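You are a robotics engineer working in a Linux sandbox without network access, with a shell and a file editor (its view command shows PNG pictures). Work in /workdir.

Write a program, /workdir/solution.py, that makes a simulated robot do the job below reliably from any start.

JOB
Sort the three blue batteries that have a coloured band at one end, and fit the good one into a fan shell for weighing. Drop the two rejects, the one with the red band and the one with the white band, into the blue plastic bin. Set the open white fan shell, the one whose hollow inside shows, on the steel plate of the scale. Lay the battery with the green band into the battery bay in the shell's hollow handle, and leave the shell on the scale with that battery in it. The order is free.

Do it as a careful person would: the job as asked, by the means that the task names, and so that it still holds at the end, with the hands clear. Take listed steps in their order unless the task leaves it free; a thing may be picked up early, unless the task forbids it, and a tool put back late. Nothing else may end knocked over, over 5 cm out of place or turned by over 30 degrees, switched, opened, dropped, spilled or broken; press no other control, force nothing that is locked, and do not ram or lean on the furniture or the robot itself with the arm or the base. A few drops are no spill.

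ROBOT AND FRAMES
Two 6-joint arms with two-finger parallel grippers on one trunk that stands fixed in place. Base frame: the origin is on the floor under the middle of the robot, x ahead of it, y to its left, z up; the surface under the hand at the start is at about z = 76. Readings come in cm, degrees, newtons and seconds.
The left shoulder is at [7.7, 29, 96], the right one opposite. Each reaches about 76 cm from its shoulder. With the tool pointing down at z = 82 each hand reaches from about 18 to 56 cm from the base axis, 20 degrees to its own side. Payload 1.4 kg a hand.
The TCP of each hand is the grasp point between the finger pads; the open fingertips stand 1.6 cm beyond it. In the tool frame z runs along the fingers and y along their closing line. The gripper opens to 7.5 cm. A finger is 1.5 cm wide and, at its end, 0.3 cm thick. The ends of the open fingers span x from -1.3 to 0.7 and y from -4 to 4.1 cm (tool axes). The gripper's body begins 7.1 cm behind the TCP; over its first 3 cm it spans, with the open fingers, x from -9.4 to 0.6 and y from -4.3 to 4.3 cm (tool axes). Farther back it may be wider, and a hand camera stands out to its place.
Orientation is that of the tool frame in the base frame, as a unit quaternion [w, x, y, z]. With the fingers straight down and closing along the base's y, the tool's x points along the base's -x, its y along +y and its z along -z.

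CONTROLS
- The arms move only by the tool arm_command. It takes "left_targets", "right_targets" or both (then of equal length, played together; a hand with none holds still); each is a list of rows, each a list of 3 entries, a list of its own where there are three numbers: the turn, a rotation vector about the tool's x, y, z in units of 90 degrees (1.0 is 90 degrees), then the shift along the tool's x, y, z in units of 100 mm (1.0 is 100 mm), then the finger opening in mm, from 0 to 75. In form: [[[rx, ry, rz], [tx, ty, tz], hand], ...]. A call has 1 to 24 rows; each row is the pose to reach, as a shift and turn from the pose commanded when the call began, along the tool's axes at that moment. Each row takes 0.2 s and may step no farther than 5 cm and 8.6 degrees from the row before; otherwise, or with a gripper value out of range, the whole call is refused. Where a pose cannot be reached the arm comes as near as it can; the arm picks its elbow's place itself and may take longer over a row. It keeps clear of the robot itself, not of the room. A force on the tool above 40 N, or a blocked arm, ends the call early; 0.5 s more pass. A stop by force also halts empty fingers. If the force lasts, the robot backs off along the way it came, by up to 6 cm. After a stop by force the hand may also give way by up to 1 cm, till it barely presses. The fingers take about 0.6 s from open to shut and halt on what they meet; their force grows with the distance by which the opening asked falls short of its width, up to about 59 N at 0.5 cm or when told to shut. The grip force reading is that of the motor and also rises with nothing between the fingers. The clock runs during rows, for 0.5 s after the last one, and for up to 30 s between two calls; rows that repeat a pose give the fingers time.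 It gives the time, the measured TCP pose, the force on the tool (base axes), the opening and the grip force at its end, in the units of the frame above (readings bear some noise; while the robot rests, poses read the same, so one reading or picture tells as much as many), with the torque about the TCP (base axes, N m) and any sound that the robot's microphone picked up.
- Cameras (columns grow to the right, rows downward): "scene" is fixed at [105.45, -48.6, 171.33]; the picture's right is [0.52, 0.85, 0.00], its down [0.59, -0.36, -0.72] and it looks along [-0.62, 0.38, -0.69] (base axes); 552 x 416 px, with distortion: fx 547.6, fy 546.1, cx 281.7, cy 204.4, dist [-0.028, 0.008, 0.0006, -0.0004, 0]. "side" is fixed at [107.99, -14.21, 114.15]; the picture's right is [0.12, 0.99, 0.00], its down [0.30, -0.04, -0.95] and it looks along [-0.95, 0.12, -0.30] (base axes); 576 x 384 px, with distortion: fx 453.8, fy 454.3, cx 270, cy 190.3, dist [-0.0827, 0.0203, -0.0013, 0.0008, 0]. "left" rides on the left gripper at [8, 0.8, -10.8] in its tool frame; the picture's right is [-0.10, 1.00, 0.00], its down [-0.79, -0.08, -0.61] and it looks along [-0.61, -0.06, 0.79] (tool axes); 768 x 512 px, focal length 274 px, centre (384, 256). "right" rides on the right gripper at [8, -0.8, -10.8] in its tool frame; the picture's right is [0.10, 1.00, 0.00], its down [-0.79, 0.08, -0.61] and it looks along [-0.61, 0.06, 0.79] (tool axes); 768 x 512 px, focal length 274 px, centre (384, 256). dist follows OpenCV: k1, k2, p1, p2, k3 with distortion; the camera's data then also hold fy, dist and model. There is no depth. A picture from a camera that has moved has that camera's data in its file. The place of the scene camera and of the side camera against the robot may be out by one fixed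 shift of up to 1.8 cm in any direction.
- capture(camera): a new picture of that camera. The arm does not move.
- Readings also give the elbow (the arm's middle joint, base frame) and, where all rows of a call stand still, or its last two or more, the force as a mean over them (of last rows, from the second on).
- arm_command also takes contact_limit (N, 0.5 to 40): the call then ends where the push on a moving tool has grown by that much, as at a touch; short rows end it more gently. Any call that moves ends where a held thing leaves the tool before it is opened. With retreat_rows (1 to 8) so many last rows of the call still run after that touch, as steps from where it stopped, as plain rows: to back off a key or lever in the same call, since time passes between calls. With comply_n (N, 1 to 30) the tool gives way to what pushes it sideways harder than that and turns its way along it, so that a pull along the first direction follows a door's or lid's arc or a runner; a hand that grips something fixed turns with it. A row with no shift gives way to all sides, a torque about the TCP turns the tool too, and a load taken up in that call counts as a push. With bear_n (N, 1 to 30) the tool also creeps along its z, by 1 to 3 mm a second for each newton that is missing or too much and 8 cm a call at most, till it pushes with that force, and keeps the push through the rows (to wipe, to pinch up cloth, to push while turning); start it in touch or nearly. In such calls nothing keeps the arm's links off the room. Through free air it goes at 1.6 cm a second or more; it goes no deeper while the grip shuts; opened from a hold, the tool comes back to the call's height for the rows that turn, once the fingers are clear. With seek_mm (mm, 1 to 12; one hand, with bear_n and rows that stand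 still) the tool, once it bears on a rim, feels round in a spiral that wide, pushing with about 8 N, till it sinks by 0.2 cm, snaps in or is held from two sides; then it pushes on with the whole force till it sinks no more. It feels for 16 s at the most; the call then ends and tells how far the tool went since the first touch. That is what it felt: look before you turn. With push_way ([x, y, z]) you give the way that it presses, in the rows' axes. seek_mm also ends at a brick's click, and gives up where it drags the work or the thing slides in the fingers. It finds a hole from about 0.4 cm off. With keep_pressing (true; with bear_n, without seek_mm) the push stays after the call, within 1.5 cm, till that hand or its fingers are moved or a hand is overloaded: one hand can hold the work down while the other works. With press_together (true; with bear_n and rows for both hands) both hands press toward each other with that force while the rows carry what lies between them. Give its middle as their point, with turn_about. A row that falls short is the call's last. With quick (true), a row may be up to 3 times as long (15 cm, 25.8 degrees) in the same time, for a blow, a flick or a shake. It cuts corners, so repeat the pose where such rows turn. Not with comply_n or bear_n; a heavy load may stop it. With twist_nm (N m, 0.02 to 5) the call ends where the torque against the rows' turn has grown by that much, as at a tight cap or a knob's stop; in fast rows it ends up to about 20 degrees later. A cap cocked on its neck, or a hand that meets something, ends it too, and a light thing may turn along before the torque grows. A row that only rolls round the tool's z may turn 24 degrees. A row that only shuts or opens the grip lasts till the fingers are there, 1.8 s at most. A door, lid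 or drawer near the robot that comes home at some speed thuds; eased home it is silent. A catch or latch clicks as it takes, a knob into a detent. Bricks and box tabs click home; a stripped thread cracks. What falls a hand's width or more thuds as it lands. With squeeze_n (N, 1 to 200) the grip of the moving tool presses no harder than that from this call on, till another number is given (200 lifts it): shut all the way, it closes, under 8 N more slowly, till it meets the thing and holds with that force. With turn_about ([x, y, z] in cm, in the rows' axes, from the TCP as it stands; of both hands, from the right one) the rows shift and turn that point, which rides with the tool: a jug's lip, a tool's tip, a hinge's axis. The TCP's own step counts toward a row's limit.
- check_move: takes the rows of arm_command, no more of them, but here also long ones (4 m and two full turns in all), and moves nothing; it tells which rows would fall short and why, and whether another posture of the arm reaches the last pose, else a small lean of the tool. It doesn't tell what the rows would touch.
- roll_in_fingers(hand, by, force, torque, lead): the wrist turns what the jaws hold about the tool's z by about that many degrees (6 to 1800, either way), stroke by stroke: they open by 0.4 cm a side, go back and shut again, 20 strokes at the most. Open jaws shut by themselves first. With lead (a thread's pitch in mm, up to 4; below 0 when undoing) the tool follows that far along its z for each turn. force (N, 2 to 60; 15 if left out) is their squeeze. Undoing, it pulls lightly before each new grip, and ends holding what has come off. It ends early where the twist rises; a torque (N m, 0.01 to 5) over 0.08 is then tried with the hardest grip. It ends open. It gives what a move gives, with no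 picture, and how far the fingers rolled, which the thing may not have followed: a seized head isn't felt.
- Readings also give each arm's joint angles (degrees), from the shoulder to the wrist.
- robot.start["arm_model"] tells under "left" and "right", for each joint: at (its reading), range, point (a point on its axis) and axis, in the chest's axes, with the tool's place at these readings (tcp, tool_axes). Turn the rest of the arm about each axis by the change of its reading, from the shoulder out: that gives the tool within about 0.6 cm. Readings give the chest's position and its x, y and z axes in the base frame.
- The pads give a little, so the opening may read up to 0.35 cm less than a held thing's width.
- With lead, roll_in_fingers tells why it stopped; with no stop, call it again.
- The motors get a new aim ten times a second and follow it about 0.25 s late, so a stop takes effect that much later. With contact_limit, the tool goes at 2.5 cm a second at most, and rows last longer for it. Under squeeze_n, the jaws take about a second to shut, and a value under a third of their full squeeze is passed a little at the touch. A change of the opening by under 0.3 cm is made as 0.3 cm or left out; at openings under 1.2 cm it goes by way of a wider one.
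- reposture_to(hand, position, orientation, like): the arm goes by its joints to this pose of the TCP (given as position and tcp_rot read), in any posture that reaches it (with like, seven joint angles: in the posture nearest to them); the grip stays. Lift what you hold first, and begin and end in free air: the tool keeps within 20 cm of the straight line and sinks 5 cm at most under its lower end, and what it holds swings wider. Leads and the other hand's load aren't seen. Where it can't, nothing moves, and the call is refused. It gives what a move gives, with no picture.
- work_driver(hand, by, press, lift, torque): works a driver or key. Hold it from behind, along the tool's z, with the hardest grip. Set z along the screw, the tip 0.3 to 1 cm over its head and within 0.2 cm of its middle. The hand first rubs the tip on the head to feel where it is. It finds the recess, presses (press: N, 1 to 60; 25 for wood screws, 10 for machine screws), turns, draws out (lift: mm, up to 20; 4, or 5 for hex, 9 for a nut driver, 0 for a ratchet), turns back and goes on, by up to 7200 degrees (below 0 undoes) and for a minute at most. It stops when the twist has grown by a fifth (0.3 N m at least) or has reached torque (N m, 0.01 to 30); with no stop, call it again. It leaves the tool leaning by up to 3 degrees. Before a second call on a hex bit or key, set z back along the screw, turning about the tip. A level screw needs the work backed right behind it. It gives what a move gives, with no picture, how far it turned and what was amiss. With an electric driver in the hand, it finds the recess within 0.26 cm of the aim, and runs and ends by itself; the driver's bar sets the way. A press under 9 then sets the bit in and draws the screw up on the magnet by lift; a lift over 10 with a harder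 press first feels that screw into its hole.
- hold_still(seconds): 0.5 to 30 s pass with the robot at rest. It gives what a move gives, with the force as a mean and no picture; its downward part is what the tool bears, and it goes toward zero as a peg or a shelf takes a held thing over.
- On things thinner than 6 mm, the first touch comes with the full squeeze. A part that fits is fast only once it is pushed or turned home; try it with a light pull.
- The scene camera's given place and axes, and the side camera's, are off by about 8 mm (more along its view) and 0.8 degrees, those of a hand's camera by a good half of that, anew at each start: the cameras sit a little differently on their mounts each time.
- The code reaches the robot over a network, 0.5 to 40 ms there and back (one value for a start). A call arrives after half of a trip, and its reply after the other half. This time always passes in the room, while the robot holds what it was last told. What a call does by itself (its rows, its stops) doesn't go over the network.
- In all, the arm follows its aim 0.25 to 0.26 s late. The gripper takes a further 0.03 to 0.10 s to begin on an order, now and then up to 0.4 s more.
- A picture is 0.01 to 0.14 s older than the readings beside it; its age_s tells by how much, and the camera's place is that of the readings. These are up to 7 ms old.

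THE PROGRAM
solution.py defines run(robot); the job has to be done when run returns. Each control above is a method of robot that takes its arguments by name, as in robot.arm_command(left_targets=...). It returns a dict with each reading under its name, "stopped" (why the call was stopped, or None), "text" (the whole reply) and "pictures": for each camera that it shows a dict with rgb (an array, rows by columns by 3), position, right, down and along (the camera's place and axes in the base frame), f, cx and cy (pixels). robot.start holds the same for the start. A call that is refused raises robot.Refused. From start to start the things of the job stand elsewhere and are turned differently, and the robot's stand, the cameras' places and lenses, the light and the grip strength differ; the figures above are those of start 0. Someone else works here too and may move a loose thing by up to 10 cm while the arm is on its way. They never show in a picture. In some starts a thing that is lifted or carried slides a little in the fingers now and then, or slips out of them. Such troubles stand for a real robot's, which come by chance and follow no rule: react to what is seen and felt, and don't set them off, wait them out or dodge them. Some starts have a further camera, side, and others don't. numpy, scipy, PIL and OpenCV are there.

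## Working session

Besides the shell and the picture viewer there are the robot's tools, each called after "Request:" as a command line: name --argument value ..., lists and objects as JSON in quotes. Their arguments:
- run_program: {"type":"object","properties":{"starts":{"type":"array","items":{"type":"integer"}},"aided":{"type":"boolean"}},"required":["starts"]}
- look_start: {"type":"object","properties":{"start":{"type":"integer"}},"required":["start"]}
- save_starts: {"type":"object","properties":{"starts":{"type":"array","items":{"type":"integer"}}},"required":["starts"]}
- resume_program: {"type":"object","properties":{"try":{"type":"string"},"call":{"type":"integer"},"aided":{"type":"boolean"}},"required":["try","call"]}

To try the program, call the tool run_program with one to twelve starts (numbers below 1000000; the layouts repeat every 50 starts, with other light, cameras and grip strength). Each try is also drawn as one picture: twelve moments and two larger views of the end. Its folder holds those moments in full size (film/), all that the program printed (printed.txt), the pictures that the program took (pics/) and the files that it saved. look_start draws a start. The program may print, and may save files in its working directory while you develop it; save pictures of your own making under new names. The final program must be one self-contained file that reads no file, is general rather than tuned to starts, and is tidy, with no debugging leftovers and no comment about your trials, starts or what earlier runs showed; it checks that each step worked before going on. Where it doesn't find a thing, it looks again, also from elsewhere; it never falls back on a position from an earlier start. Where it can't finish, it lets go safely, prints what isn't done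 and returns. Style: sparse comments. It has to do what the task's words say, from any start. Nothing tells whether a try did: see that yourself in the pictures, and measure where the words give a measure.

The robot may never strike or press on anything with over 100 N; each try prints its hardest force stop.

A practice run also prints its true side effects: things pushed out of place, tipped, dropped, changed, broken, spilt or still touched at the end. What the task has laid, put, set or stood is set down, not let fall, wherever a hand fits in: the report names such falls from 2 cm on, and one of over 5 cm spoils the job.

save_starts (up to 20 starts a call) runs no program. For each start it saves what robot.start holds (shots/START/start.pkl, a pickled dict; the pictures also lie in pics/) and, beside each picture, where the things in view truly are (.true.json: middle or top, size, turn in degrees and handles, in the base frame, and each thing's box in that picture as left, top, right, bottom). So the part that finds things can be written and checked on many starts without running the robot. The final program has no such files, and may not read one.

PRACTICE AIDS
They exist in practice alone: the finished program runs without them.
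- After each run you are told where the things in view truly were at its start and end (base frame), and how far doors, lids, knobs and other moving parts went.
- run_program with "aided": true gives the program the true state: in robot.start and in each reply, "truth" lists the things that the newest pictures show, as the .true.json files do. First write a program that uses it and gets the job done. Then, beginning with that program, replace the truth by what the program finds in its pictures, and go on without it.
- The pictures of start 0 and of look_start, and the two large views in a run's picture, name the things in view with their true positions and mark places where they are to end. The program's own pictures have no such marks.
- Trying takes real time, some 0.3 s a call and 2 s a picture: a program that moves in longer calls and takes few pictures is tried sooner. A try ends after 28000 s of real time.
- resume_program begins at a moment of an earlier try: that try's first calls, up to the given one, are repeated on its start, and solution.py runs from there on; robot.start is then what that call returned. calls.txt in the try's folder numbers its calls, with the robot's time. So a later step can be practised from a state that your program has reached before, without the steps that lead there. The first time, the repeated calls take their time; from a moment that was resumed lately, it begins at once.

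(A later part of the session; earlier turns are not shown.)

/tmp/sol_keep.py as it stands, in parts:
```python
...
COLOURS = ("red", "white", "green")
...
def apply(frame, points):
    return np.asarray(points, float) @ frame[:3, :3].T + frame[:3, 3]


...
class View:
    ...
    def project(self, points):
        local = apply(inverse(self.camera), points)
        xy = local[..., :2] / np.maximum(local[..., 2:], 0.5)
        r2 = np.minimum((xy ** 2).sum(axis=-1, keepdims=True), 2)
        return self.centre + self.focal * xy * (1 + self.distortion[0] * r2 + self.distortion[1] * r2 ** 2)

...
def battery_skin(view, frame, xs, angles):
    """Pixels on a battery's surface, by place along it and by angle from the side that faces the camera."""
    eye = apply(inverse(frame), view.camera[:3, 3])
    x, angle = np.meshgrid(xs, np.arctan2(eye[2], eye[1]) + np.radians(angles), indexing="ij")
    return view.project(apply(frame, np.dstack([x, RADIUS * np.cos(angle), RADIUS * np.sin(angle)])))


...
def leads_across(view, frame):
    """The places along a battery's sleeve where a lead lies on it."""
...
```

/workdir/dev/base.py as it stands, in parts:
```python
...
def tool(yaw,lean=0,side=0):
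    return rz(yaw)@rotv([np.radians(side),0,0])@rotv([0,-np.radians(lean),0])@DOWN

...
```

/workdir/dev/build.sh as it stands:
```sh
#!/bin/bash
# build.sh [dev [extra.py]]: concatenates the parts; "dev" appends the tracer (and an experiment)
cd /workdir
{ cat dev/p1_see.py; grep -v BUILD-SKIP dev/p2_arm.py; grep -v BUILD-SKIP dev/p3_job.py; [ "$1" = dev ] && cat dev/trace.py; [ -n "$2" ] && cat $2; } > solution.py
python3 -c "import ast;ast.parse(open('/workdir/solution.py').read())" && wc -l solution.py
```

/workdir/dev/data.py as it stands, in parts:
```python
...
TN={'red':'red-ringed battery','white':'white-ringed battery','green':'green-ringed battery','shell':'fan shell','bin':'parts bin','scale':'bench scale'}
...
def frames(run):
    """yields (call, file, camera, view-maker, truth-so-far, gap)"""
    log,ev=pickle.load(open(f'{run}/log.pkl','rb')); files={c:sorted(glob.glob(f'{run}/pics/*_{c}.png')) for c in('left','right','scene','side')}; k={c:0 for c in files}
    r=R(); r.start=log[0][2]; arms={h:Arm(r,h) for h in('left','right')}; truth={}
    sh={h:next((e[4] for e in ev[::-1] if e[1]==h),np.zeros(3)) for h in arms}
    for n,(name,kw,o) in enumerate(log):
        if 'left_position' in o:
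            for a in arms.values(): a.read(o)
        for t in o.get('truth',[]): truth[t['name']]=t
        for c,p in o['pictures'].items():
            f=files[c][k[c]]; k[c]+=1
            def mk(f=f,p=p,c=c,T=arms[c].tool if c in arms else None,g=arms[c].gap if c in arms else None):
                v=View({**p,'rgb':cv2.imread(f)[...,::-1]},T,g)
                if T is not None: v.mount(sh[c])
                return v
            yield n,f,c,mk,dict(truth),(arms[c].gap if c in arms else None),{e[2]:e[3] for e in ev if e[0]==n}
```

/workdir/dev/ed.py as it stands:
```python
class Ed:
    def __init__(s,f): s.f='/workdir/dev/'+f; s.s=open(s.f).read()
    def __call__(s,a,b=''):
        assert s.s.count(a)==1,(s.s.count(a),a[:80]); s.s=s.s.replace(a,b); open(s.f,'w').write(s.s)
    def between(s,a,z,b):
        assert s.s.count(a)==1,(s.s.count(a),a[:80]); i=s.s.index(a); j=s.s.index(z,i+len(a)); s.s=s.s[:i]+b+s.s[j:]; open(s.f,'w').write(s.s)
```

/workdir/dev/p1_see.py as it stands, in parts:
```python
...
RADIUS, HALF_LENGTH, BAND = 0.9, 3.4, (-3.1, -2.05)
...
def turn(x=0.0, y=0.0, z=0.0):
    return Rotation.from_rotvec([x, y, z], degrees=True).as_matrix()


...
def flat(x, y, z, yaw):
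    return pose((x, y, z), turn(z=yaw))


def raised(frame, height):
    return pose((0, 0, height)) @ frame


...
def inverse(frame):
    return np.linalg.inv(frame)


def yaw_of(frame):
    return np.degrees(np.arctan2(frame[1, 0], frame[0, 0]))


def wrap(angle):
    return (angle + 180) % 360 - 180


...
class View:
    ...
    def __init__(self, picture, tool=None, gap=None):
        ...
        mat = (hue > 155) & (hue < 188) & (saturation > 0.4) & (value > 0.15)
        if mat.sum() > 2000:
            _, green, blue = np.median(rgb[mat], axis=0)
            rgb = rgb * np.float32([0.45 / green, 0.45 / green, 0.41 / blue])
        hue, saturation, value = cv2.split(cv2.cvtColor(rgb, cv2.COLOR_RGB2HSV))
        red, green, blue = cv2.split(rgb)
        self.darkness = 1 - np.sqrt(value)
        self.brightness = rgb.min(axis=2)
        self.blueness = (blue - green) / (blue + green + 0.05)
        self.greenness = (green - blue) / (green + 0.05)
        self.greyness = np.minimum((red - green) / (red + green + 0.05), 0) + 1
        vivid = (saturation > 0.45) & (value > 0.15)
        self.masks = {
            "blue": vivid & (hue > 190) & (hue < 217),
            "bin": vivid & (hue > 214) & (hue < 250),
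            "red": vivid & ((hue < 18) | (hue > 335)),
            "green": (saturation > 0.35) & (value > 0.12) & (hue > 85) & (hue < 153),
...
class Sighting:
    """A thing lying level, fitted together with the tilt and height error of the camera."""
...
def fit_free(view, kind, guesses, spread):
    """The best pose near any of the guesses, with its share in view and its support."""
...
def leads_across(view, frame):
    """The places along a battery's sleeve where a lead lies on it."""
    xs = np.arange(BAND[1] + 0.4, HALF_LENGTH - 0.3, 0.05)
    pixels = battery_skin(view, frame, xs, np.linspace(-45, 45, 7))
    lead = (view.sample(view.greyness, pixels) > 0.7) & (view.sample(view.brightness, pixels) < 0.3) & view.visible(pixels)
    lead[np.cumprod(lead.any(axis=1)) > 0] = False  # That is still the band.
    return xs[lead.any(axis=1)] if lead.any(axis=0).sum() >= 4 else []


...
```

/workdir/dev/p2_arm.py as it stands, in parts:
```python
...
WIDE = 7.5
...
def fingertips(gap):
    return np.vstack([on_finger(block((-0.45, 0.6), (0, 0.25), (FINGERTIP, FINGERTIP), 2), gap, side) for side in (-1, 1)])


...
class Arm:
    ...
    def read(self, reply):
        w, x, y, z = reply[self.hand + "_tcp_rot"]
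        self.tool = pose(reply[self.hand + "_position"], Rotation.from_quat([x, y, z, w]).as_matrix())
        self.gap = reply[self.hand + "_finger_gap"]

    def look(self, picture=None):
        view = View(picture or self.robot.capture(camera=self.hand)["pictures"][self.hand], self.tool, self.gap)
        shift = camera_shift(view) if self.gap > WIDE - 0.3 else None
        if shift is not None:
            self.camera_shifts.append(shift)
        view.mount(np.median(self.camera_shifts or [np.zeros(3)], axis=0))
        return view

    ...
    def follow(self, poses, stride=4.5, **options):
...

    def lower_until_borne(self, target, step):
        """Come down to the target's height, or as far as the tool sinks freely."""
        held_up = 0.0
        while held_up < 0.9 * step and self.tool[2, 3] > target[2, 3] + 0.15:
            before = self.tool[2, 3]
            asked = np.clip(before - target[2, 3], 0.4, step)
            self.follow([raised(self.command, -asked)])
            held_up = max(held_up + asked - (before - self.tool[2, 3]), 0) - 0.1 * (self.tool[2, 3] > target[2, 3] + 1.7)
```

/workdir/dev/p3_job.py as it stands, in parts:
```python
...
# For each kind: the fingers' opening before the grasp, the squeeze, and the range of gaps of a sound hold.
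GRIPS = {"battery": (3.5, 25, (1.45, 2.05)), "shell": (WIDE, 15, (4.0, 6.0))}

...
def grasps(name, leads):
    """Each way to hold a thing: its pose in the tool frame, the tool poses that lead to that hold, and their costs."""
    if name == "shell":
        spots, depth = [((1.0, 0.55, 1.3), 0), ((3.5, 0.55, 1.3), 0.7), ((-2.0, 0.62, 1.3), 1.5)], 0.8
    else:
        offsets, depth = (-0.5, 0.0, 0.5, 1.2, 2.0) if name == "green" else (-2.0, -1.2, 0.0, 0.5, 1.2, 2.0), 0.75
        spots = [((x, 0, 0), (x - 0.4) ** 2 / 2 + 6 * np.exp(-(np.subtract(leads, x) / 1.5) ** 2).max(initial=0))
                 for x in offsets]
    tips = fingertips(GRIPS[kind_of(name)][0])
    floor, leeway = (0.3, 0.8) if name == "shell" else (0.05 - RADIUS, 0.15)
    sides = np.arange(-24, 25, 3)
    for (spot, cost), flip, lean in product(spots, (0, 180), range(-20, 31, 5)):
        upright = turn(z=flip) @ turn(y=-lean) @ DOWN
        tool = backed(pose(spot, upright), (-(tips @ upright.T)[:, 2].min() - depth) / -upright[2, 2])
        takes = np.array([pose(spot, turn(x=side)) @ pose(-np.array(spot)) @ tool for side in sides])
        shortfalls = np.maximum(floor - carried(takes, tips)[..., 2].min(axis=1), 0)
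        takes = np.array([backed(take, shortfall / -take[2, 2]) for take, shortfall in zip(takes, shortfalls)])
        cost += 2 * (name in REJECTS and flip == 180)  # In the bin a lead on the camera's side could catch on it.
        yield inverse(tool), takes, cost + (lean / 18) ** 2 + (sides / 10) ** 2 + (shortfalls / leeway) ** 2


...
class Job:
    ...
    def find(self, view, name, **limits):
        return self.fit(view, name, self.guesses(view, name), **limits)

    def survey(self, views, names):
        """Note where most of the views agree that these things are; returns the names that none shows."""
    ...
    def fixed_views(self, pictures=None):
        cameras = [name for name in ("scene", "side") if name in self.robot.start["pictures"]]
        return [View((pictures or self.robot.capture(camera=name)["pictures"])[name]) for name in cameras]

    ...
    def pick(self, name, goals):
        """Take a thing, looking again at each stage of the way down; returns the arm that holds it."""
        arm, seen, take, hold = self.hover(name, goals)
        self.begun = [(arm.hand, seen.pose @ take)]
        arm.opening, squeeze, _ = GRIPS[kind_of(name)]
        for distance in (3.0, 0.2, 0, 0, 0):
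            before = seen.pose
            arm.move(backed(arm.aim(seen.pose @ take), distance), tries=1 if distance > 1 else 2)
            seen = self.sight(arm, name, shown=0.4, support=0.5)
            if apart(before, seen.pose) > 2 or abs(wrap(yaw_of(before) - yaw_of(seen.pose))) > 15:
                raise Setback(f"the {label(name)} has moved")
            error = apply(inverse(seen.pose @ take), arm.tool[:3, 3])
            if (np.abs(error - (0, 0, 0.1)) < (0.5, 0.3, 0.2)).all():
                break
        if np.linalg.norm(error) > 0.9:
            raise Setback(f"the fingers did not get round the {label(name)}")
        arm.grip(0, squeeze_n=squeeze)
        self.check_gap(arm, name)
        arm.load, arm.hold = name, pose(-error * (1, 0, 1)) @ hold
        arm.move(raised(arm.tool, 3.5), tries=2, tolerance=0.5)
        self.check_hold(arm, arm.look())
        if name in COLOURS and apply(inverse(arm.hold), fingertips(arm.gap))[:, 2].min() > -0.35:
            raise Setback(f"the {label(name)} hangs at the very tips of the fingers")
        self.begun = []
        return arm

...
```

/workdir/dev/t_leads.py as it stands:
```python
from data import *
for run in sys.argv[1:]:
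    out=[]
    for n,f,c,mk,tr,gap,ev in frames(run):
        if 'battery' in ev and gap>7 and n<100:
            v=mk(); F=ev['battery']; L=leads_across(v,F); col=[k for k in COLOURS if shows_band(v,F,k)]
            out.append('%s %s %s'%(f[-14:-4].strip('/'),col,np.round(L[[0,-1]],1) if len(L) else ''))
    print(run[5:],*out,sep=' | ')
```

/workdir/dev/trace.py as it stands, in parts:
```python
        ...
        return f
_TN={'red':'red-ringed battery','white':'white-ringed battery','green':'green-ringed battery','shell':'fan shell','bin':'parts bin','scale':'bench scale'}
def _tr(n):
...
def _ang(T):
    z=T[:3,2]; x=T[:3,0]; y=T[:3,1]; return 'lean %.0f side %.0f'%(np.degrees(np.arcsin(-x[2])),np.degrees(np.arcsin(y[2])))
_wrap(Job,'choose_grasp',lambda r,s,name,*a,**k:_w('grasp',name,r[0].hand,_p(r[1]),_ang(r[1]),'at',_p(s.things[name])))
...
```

View /tmp/a.png

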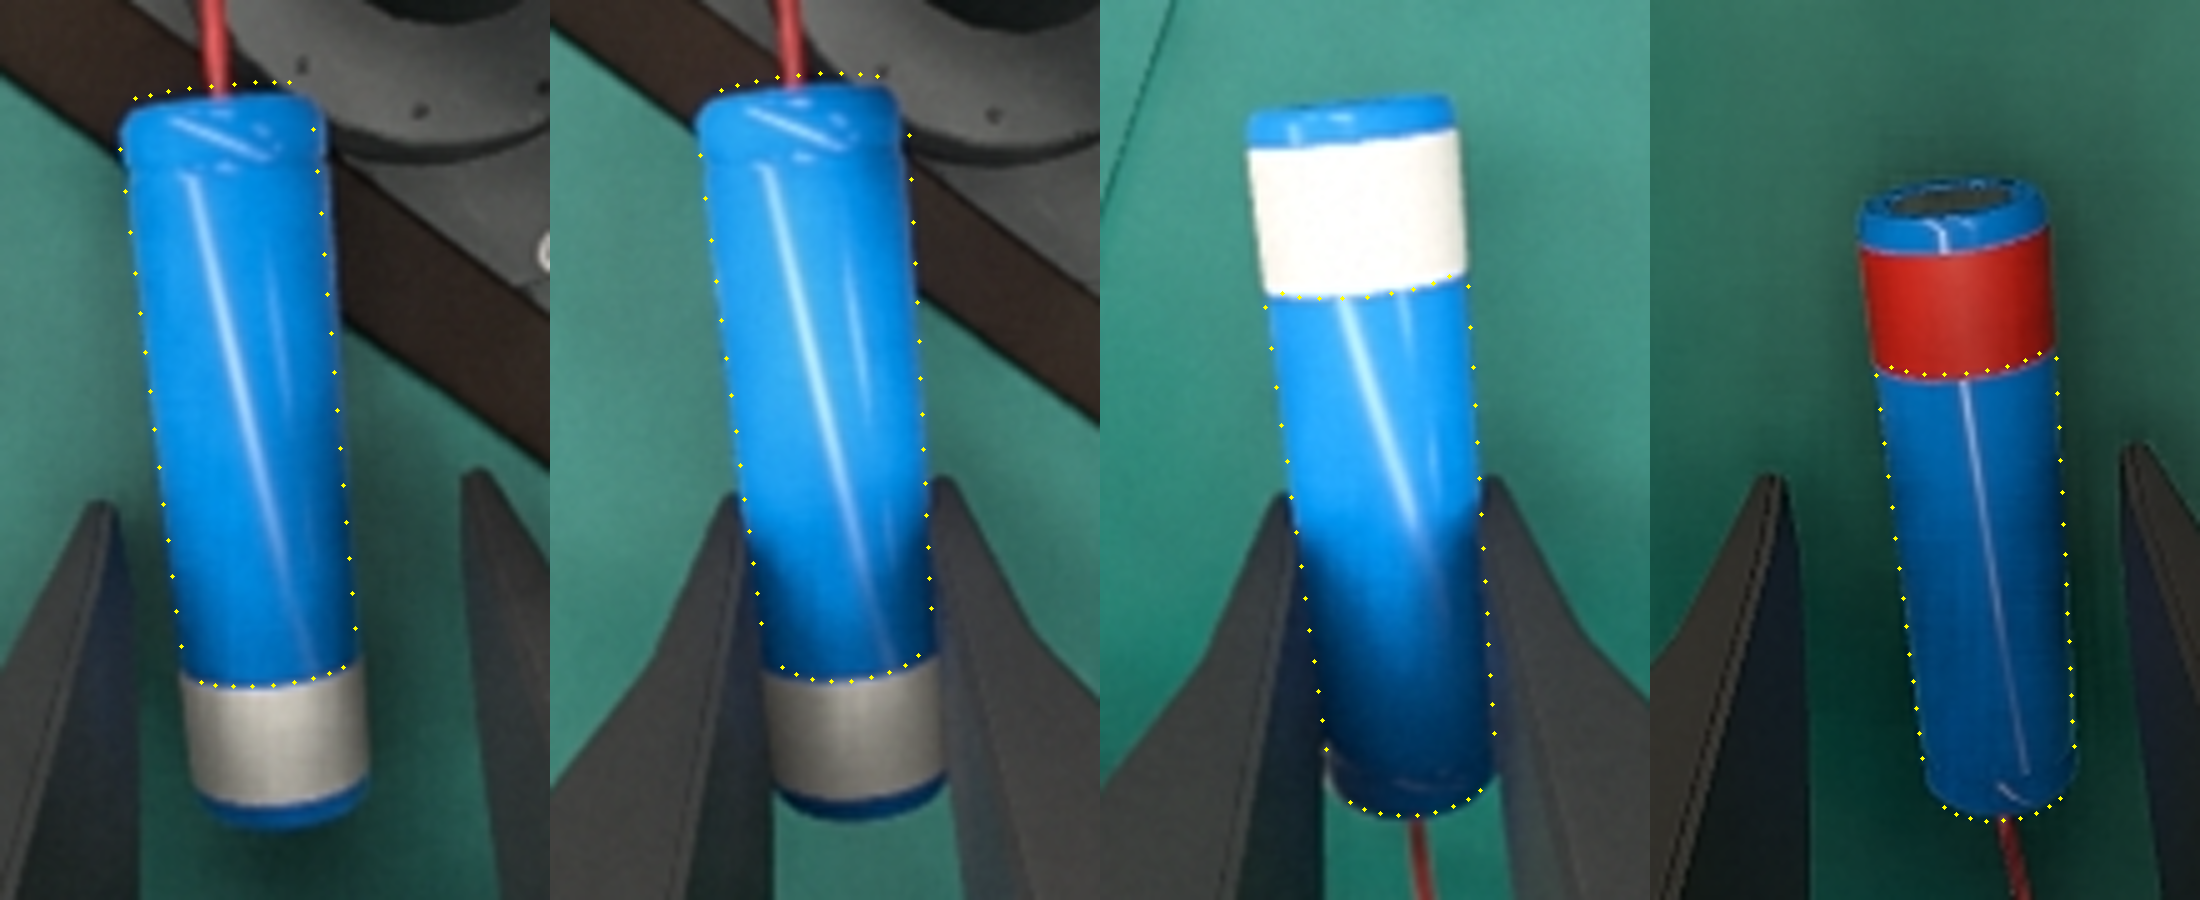

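```bash
cd /workdir; cat > dev/t_blue.py <<'E'
import sys; sys.path.insert(0,'dev')
from data import *
import p1_see
def variants(f,v):
    rgb=cv2.GaussianBlur(cv2.imread(f)[...,::-1].astype(np.float32)/255,(0,0),0.7)
    h,s,val=cv2.split(cv2.cvtColor(rgb,cv2.COLOR_RGB2HSV)); mat=(h>155)&(h<188)&(s>.4)&(val>.15)
    if mat.sum()>2000:
        _,g,b=np.median(rgb[mat],axis=0); rgb=rgb*np.float32([.45/g,.45/g,.41/b])
    r,g,b=cv2.split(rgb)
    return [v.blueness]+[(b-g)/(cv2.GaussianBlur(b+g,(0,0),s)+.05) for s in (2,4)]
rows=[]
for run in sys.argv[1:]:
    prev=None
    for n,f,c,mk,tr,gap,ev in frames(run):
        if 'battery' not in ev or c not in('left','right'): continue
        if gap>3: prev=(n,f,mk,ev['battery']); continue
        if prev and n-prev[0]<=5:
            v0,v1=prev[2](),mk(); out=[]
            for b0,b1 in zip(variants(prev[1],v0),variants(f,v1)):
                v0.blueness,v1.blueness=b0,b1
                F=prev[3]; tilt=Rotation.from_matrix(F[:3,:3]@turn(z=-yaw_of(F))).as_rotvec(degrees=True)[:2]
                S=Sighting(v0,'battery',flat(*F[:3,3],yaw_of(F)),tilt); H=inverse(v0.tool)@S.as_seen; H[1,3]=0
                G,sh,su=fit_free(v1,'battery',[v1.tool@H],(0.8,0.15,0.4,0.01,6,2)); G=inverse(v1.tool)@G
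                out+=[S.support,su,np.degrees(np.arcsin(G[2,0])-np.arcsin(H[2,0])),G[2,3]-H[2,3],H[2,3]]
            rows.append(out)
            if np.abs(out[2::5]).max()>6: print(run[-11:],n,np.round(out,2).reshape(-1,5).tolist())
        prev=None
R=np.array(rows); print(len(R)); print(R.mean(0).reshape(-1,5).round(2)); print(R.std(0).reshape(-1,5).round(2))
E
python3 dev/t_blue.py runs/015_start* runs/014_start*
```

```text
015_start36 24 [[0.8, 0.93, -5.12, -0.2, 1.25], [0.93, 0.87, -7.88, -0.11, 1.37], [1.0, 0.84, -6.83, -0.13, 1.43]]
52
[[ 0.95  0.95 -0.16 -0.03  1.03]
 [ 0.98  0.96 -0.29 -0.03  1.1 ]
 [ 0.99  0.97 -0.21 -0.03  1.16]]
[[0.07 0.05 1.85 0.1  0.25]
 [0.02 0.03 1.96 0.08 0.25]
 [0.01 0.04 1.66 0.08 0.26]]
```

```bash
cd /workdir; cat > dev/t_blue2.py <<'E'
import sys; sys.path.insert(0,'dev')
from data import *
src=open('dev/t_blue.py').read(); exec(src[src.index('def variants'):src.index('rows=[]')])
for run in sys.argv[1:]:
    prev=None; log,_=pickle.load(open(run+'/log.pkl','rb'))
    for n,f,c,mk,tr,gap,ev in frames(run):
        if 'battery' not in ev or c not in('left','right'): continue
        if gap>3: prev=(n,f,mk,ev['battery'],tr); continue
        if prev and n-prev[0]<=5:
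            v0=prev[2](); out=[]; F=prev[3]
            col=min(COLOURS,key=lambda k:np.linalg.norm(np.array(prev[4][TN[k]]['centre'])-F[:3,3]))
            for b0 in variants(prev[1],v0):
                v0.blueness=b0
                tilt=Rotation.from_matrix(F[:3,:3]@turn(z=-yaw_of(F))).as_rotvec(degrees=True)[:2]
                S=Sighting(v0,'battery',flat(*F[:3,3],yaw_of(F)),tilt); H=inverse(S.as_seen)@v0.tool
                out.append(apply(H,fingertips(3.5))[:,2].min()+.9)
            Fz=log[prev[0]-1][2][c+'_force'][2]
            print(run[5:].replace('start',''),n,col,'Fz %.1f'%Fz,np.round(out,2),'read %.2f'%(apply(v0.tool,fingertips(3.5))[:,2].min()-76),'lean %.0f'%np.degrees(np.arcsin(-H[2,0])))
        prev=None
E
python3 dev/t_blue2.py runs/015_start* runs/014_start* | sort -k3,3 -k5,5n
```

```text
014_30 119 green Fz -1.3 [-0.14 -0.08 -0.05] read 0.38 lean 0
015_20 131 green Fz -1.3 [-0.16 -0.07 -0.02] read 0.26 lean 14
015_37 79 green Fz -1.3 [-0.18 -0.12 -0.07] read 0.20 lean 0
014_28 82 green Fz -0.2 [0.3  0.34 0.39] read 0.54 lean -0
014_30 81 green Fz -0.2 [0.06 0.09 0.15] read 0.53 lean -2
015_36 145 green Fz 0.1 [0.1  0.14 0.19] read 0.27 lean -0
014_31 88 green Fz 0.4 [0.11 0.15 0.19] read 0.04 lean -1
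014_36 94 green Fz 0.8 [0.26 0.3  0.34] read 0.41 lean 0
014_37 86 green Fz 0.9 [0.25 0.29 0.33] read 0.55 lean -0
015_15 107 green Fz 1.2 [0.2  0.3  0.34] read 0.82 lean 9
015_7 120 green Fz 1.2 [0.21 0.23 0.28] read 0.51 lean 5
015_25 97 green Fz 1.3 [0.15 0.3  0.36] read 0.93 lean 4
014_29 82 green Fz 1.8 [0.21 0.27 0.3 ] read 0.39 lean -0
015_30 155 green Fz 2.3 [0.09 0.14 0.19] read 0.50 lean -1
015_23 95 green Fz 2.6 [-0.01  0.03  0.08] read 0.40 lean -0
014_0 68 green Fz 5.2 [0.49 0.29 0.22] read 0.23 lean 3
014_36 129 red Fz -1.7 [0.21 0.32 0.38] read 0.72 lean 9
015_37 129 red Fz -0.6 [-0.1   0.03  0.1 ] read 1.09 lean 19
014_28 18 red Fz -0.1 [0.02 0.13 0.2 ] read 0.35 lean -1
015_15 14 red Fz -0.1 [-0.15 -0.08  0.  ] read 0.50 lean 9
014_29 15 red Fz 0.2 [0.11 0.23 0.3 ] read 0.76 lean -6
015_36 91 red Fz 0.5 [-0.06  0.05  0.13] read 0.53 lean 13
014_30 12 red Fz 0.7 [0.27 0.37 0.46] read 0.62 lean -0
015_20 17 red Fz 0.7 [0.04 0.17 0.28] read 0.39 lean -11
014_0 15 red Fz 0.8 [0.07 0.14 0.18] read 0.21 lean -0
014_25 14 red Fz 1.1 [-0.    0.    0.06] read 0.41 lean -5
014_31 13 red Fz 1.2 [0.23 0.33 0.41] read 0.74 lean 3
014_37 15 red Fz 1.6 [0.2  0.32 0.42] read 1.00 lean 8
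015_23 15 red Fz 1.7 [0.09 0.22 0.29] read 0.35 lean -15
015_25 14 red Fz 1.7 [0.2  0.26 0.33] read 0.69 lean -5
015_7 14 red Fz 1.8 [-0.03  0.05  0.1 ] read 0.28 lean -10
015_30 76 red Fz 2.3 [-0.08 -0.02  0.04] read 0.12 lean -10
015_30 21 red Fz 11.1 [0.59 0.68 0.75] read 0.78 lean -5
015_30 51 red Fz 11.2 [0.75 0.83 0.91] read 1.01 lean -4
015_30 108 white Fz -1.6 [-0.06  0.04  0.08] read 0.22 lean 18
014_31 38 white Fz -1.3 [0.04 0.13 0.21] read 0.79 lean 8
014_0 101 white Fz -1.2 [-0.21 -0.15 -0.07] read 0.48 lean -5
015_36 61 white Fz -0.8 [0.32 0.45 0.53] read 1.01 lean 5
014_25 34 white Fz -0.6 [0.3  0.34 0.37] read 0.79 lean -18
014_37 35 white Fz 0.1 [0.4  0.48 0.53] read 1.24 lean 9
015_7 65 white Fz 0.3 [-0.1  -0.02  0.03] read 0.29 lean -10
015_23 45 white Fz 0.4 [0.15 0.42 0.5 ] read 1.47 lean 14
014_36 32 white Fz 0.5 [0.26 0.33 0.4 ] read 0.78 lean 13
014_28 39 white Fz 1.1 [0.35 0.33 0.38] read 1.14 lean 10
015_25 40 white Fz 1.4 [0.15 0.1  0.18] read 0.55 lean -17
014_29 36 white Fz 1.6 [0.26 0.25 0.23] read 0.46 lean -9
014_30 35 white Fz 1.6 [0.18 0.33 0.37] read 0.50 lean 9
015_20 47 white Fz 2.0 [0.14 0.12 0.18] read 0.60 lean -1
015_37 18 white Fz 2.3 [-0.19 -0.12 -0.06] read 0.85 lean 18
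015_7 42 white Fz 4.9 [0.16 0.21 0.22] read 0.21 lean -20
015_36 24 white Fz 6.5 [0.35 0.48 0.55] read 0.09 lean -10
015_15 52 white Fz 10.3 [0.25 0.3  0.32] read -0.37 lean -19
```

```bash
cd /workdir; cat > /tmp/z.py <<'E'
import sys; sys.path.insert(0,'dev')
from data import *
ims=[]
for run,ns in (('runs/015_start36',(3,)),('runs/015_start37',(3,37,112)),('runs/014_start0',(35,36,37,38,39,34,33,32,31,30))):
  for n,f,c,mk,tr,gap,ev in frames(run):
    if n in ns and 'battery' in ev and gap>7:
        v=mk(); F=ev['battery']; rgb=cv2.imread(f); S=4; cx,cy=v.project(F[:3,3]).astype(int); box=(cx-45,max(cy-80,0),cx+45,max(cy-80,0)+160)
        im=cv2.resize(rgb[box[1]:box[3],box[0]:box[2]],None,fx=S,fy=S,interpolation=cv2.INTER_CUBIC)
        L=leads_across(v,F); print(n,np.round(L,2))
        if len(L):
          for u in battery_skin(v,F,L,[-80,80]).reshape(-1,2): cv2.circle(im,tuple(np.rint((u-box[:2])*S+(S-1)/2).astype(int)),2,(0,255,255),-1)
        ims.append(im)
cv2.imwrite('/tmp/a.png',np.hstack(ims))
E
python3 /tmp/z.py
```

```text
3 []
3 [-1.5  -1.45]
37 [-1.55 -1.5  -1.45 -1.4 ]
112 [-1.55 -1.5  -1.45 -1.4 ]
```

View /tmp/a.png

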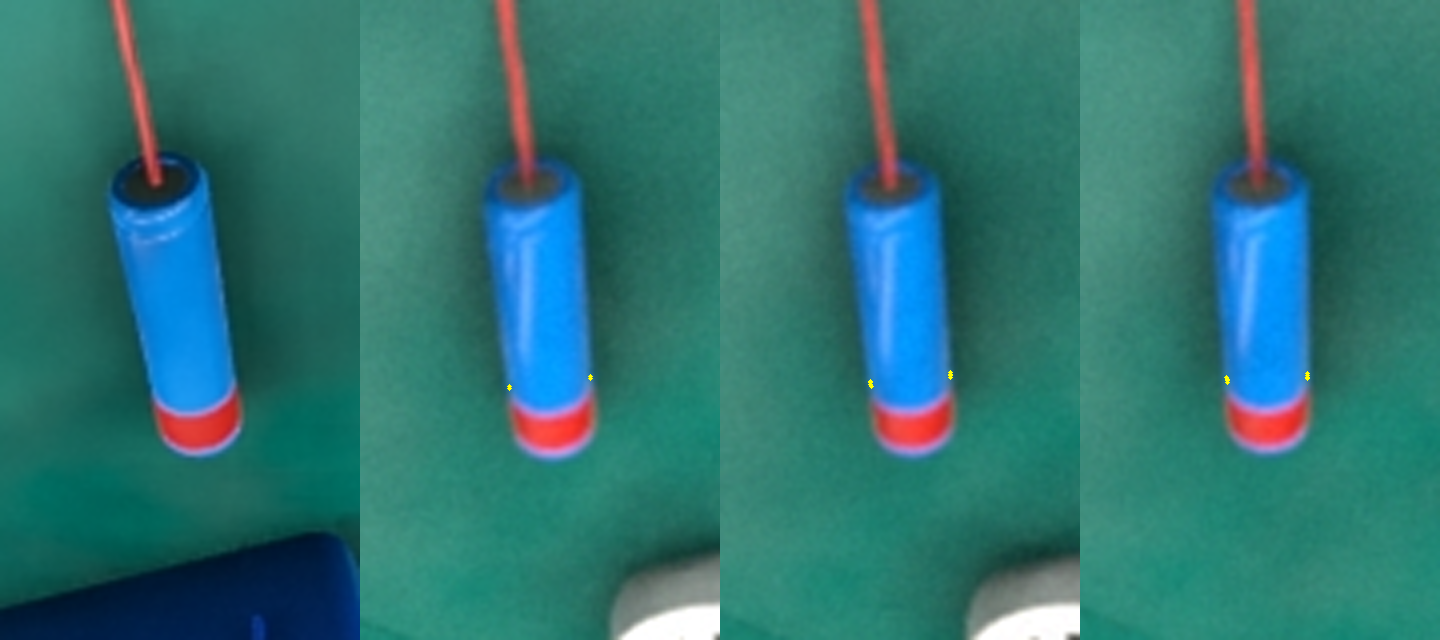

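```bash
cd /workdir/dev; python3 - <<'E'
from ed import Ed
e=Ed('p1_see.py')
e('''xs = np.arange(BAND[1] + 0.4, HALF_LENGTH - 0.3, 0.05)''','''xs = np.arange(BAND[1] + 1.0, HALF_LENGTH - 0.3, 0.05)''')
e('''    lead[np.cumprod(lead.any(axis=1)) > 0] = False  # That is still the band.
''','')
e('''self.blueness = (blue - green) / (blue + green + 0.05)''','''self.blueness = (blue - green) / (cv2.GaussianBlur(blue + green, (0, 0), 3) + 0.05)''')
e=Ed('p2_arm.py')
e('''        self.gap = reply[self.hand + "_finger_gap"]
''','''        self.gap, self.force = reply[self.hand + "_finger_gap"], reply[self.hand + "_force"]
''')
e.s=e.s[:e.s.index('    def lower_until_borne')]+'''    def lower_until_borne(self, target, step):
        """Come down to the target's height, or until something bears the tool."""
        while self.tool[2, 3] > target[2, 3] + 0.15:
            before = self.tool[2, 3]
            asked = np.clip(before - target[2, 3], 0.4, step)
            self.follow([raised(self.command, -asked)])
            pressing = self.force[2] > 3.5 or self.command[2, 3] < self.tool[2, 3] - 1.6
            if pressing and before - self.tool[2, 3] < asked / 2:
                return
'''
open(e.f,'w').write(e.s)
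e=Ed('p3_job.py')
e('''(-2.0, -1.2, 0.0, 0.5, 1.2, 2.0), 0.75''','''(-2.0, -1.2, 0.0, 0.5, 1.2, 2.0), 0.7''')
e('''(0.05 - RADIUS, 0.15)''','''(0.1 - RADIUS, 0.15)''')
e('''[:, 2].min() > -0.35:''','''[:, 2].min() > -0.25:''')
e('''((-2.0, 0.62, 1.3), 1.5)]''','''((-2.0, 0.62, 1.3), 3)]''')
e('''"shell": (WIDE, 15, (4.0, 6.0))''','''"shell": (WIDE, 20, (4.0, 6.0))''')
E
cd ..; python3 dev/t_leads.py runs/014_start0 runs/008_start0 runs/009_start0 runs/009_start19; cat dev/evalsee.py | head -40
```

```text
014_start0 | s/004_left ['red']  | s/032_left ['white'] [0.7 2.3] | 065_right ['green']  | s/105_left ['white'] 
008_start0 | s/004_left ['red']  | s/030_left ['white'] [0.7 2.3]
009_start0 | s/004_left ['red']  | s/031_left ['white'] [0.7 2.3]
009_start19 | s/004_left ['red']  | s/008_left ['white']  | s/033_left ['red']  | 098_right ['green'] 
import sys,time,json,pickle; sys.path.insert(0,'dev')
from p1_see import *
np.set_printoptions(suppress=True,precision=2,linewidth=170,legacy='1.25')
def tcp(o,h): q=o[h+'_tcp_rot']; return pose(o[h+'_position'],Rotation.from_quat(q[1:]+q[:1]).as_matrix())
def views(s):
    st=pickle.load(open(f'shots/{s}/start.pkl','rb')); V={}; tips={}
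    for c,p in st['pictures'].items():
        if c in('left','right'):
            v=View(p,tcp(st,c),st[c+'_finger_gap']); t=camera_shift(v)
            if t is not None: tips[c]=t
            v.mount(np.zeros(3) if t is None else t)
            V[c]=v
        else: V[c]=View(p)
    th={t['name']:t for t in json.load(open(f'shots/{s}/pics/000_scene.true.json'))['things']}
    return V,th,tips
def draw(v,items):
    im=np.clip(np.dstack([1-v.darkness]*3)*300,0,255).astype('uint8'); im[v.hidden>0,0]=120
    for kind,F in items:
        for u in v.project(apply(F,MODELS[kind][2](v,F)[:,0])): cv2.circle(im,tuple(np.rint(u).astype(int)),0,(0,0,255),1)
    return im
if __name__=='__main__':
    rows=[];TP=[];t0=time.time()
    for s in range(int(sys.argv[1]),int(sys.argv[2])):
        V,th,tips=views(s); TP+=list(tips.values())
        for c,v in V.items():
            out=[]
            for col,g in find_batteries(v).items(): out.append((col+'-ringed battery',Sighting(v,'battery',g),0,360))
            for g in find_shell(v): out.append(('fan shell',Sighting(v,'shell',g),0,360))
            for g in find_box(v,'grey',SCALE_SIZE,1.8,np.arange(-85,90,5)): out.append(('bench scale',Sighting(v,'scale',g,2),90,180))
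            for g in find_box(v,'bin',BIN_SIZE,4,np.arange(0,180,10)): out.append(('parts bin',Sighting(v,'bin',g,3),90,180))
            for n,S,off,per in out:
                t=th[n]; rows.append((s,c,n,np.linalg.norm(S.pose[:2,3]-t['centre'][:2]),(yaw_of(S.pose)-t['yaw']-off+per/2)%per-per/2,S.shown,S.support))
        P=find_post(list(V.values())) if '-p' in sys.argv else None
        if '-p' in sys.argv: print(s,None if P is None else (len(P),P.min(0)-th['bench scale']['centre'][:2],P.max(0)-th['bench scale']['centre'][:2]))
    print('time',time.time()-t0,'tips',len(TP),np.mean(TP,0),np.median(TP,0),np.std(TP,0),np.abs(TP).max(0))
    pickle.dump(rows,open('dev/rows.pkl','wb'))
    for n in sorted({r[2] for r in rows}):
        for cams in(('scene',),('side',),('left','right')):
            R=[r for r in rows if r[2]==n and r[1] in cams]; ok=[r for r in R if r[3]<6 and abs(r[4])<20]; bad=[r for r in R if r not in ok]
            g=[r for r in ok if r[5]>=.6 and r[6]>=.6]
```

```bash
cd /workdir; cat > dev/t_survey.py <<'E'
import sys,time,pickle,json; sys.path.insert(0,'dev')
from p3_job import *
class R: pass
N={'red':'red-ringed battery','white':'white-ringed battery','green':'green-ringed battery','shell':'fan shell','bin':'parts bin','scale':'bench scale'}
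E={n:[] for n in N}; S={}
for s in range(40):
    r=R(); r.start=pickle.load(open(f'shots/{s}/start.pkl','rb')); j=Job(r)
    P=r.start['pictures']; views=j.fixed_views(P)+[a.look(P[a.hand]) for a in j.arms]
    miss=j.survey(views,list(N))
    th={t['name']:t for t in json.load(open(f'shots/{s}/pics/000_scene.true.json'))['things']}
    if miss: print(s,'missing',miss)
    for n in N:
        if n in miss: continue
        e=np.linalg.norm(j.things[n][:2,3]-th[N[n]]['centre'][:2]); y=abs(wrap(yaw_of(j.things[n])-th[N[n]]['yaw']) if n not in('bin','scale') else wrap(2*(yaw_of(j.things[n])-th[N[n]]['yaw']-90))/2)
        E[n].append((e,y))
        if e>2.5 or y>8: print(s,n,round(e,1),round(y))
        if n in('bin','white','red'):
          for i,v in enumerate(views):
            f=j.find(v,n,shown=.6); S.setdefault((n,'scene' if i==0 else 'side' if v.tool is None else 'hand'),[]).append(f.support if f else np.nan)
for n in N: print(n,np.mean(E[n],0).round(2),np.max(E[n],0).round(2))
for k,v in S.items(): print(k,np.isfinite(v).sum(),len(v),np.nanmean(v).round(2))
E
mkdir -p /tmp/old/dev; cp dev/p[123]_*.py dev/t_survey.py /tmp/old/dev/; ln -sfn /workdir/shots /tmp/old/shots; sed -i 's/(cv2.GaussianBlur(blue + green, (0, 0), 3) + 0.05)/(blue + green + 0.05)/' /tmp/old/dev/p1_see.py
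export OMP_NUM_THREADS=1 OPENBLAS_NUM_THREADS=1; (cd /tmp/old; python3 dev/t_survey.py > /tmp/o.txt 2>&1 &) ; python3 dev/t_survey.py; sleep 5; echo OLD; cat /tmp/o.txt
```

```text
13 red 2.8 0
18 white 0.6 15
red [1.05 0.8 ] [2.83 3.04]
white [0.98 2.05] [ 2.25 15.25]
green [0.95 1.36] [2.32 5.91]
shell [1.09 1.35] [2.14 5.52]
bin [0.98 0.89] [2.13 3.92]
scale [0.77 0.57] [1.42 3.53]
('red', 'scene') 38 40 0.98
('red', 'side') 23 40 0.97
('red', 'hand') 69 80 1.0
('white', 'scene') 39 40 0.97
('white', 'side') 39 40 0.95
('white', 'hand') 78 80 0.99
('bin', 'scene') 39 40 0.92
('bin', 'side') 38 40 0.95
('bin', 'hand') 72 80 0.94
OLD
13 red 3.4 2
26 bin 2.5 0
red [1.28 2.08] [3.39 7.13]
white [0.98 1.57] [2.26 7.82]
green [1.02 1.69] [2.34 6.22]
shell [1.09 1.35] [2.14 5.52]
bin [1.07 1.06] [2.53 5.9 ]
scale [0.77 0.57] [1.42 3.53]
('red', 'scene') 38 40 0.98
('red', 'side') 24 40 0.94
('red', 'hand') 70 80 0.98
('white', 'scene') 39 40 0.95
('white', 'side') 39 40 0.95
('white', 'hand') 78 80 0.94
('bin', 'scene') 38 40 0.94
('bin', 'side') 38 40 0.93
('bin', 'hand') 73 80 0.91
```

```bash
cd /workdir; dev/build.sh dev
```

```text
1319 solution.py
```

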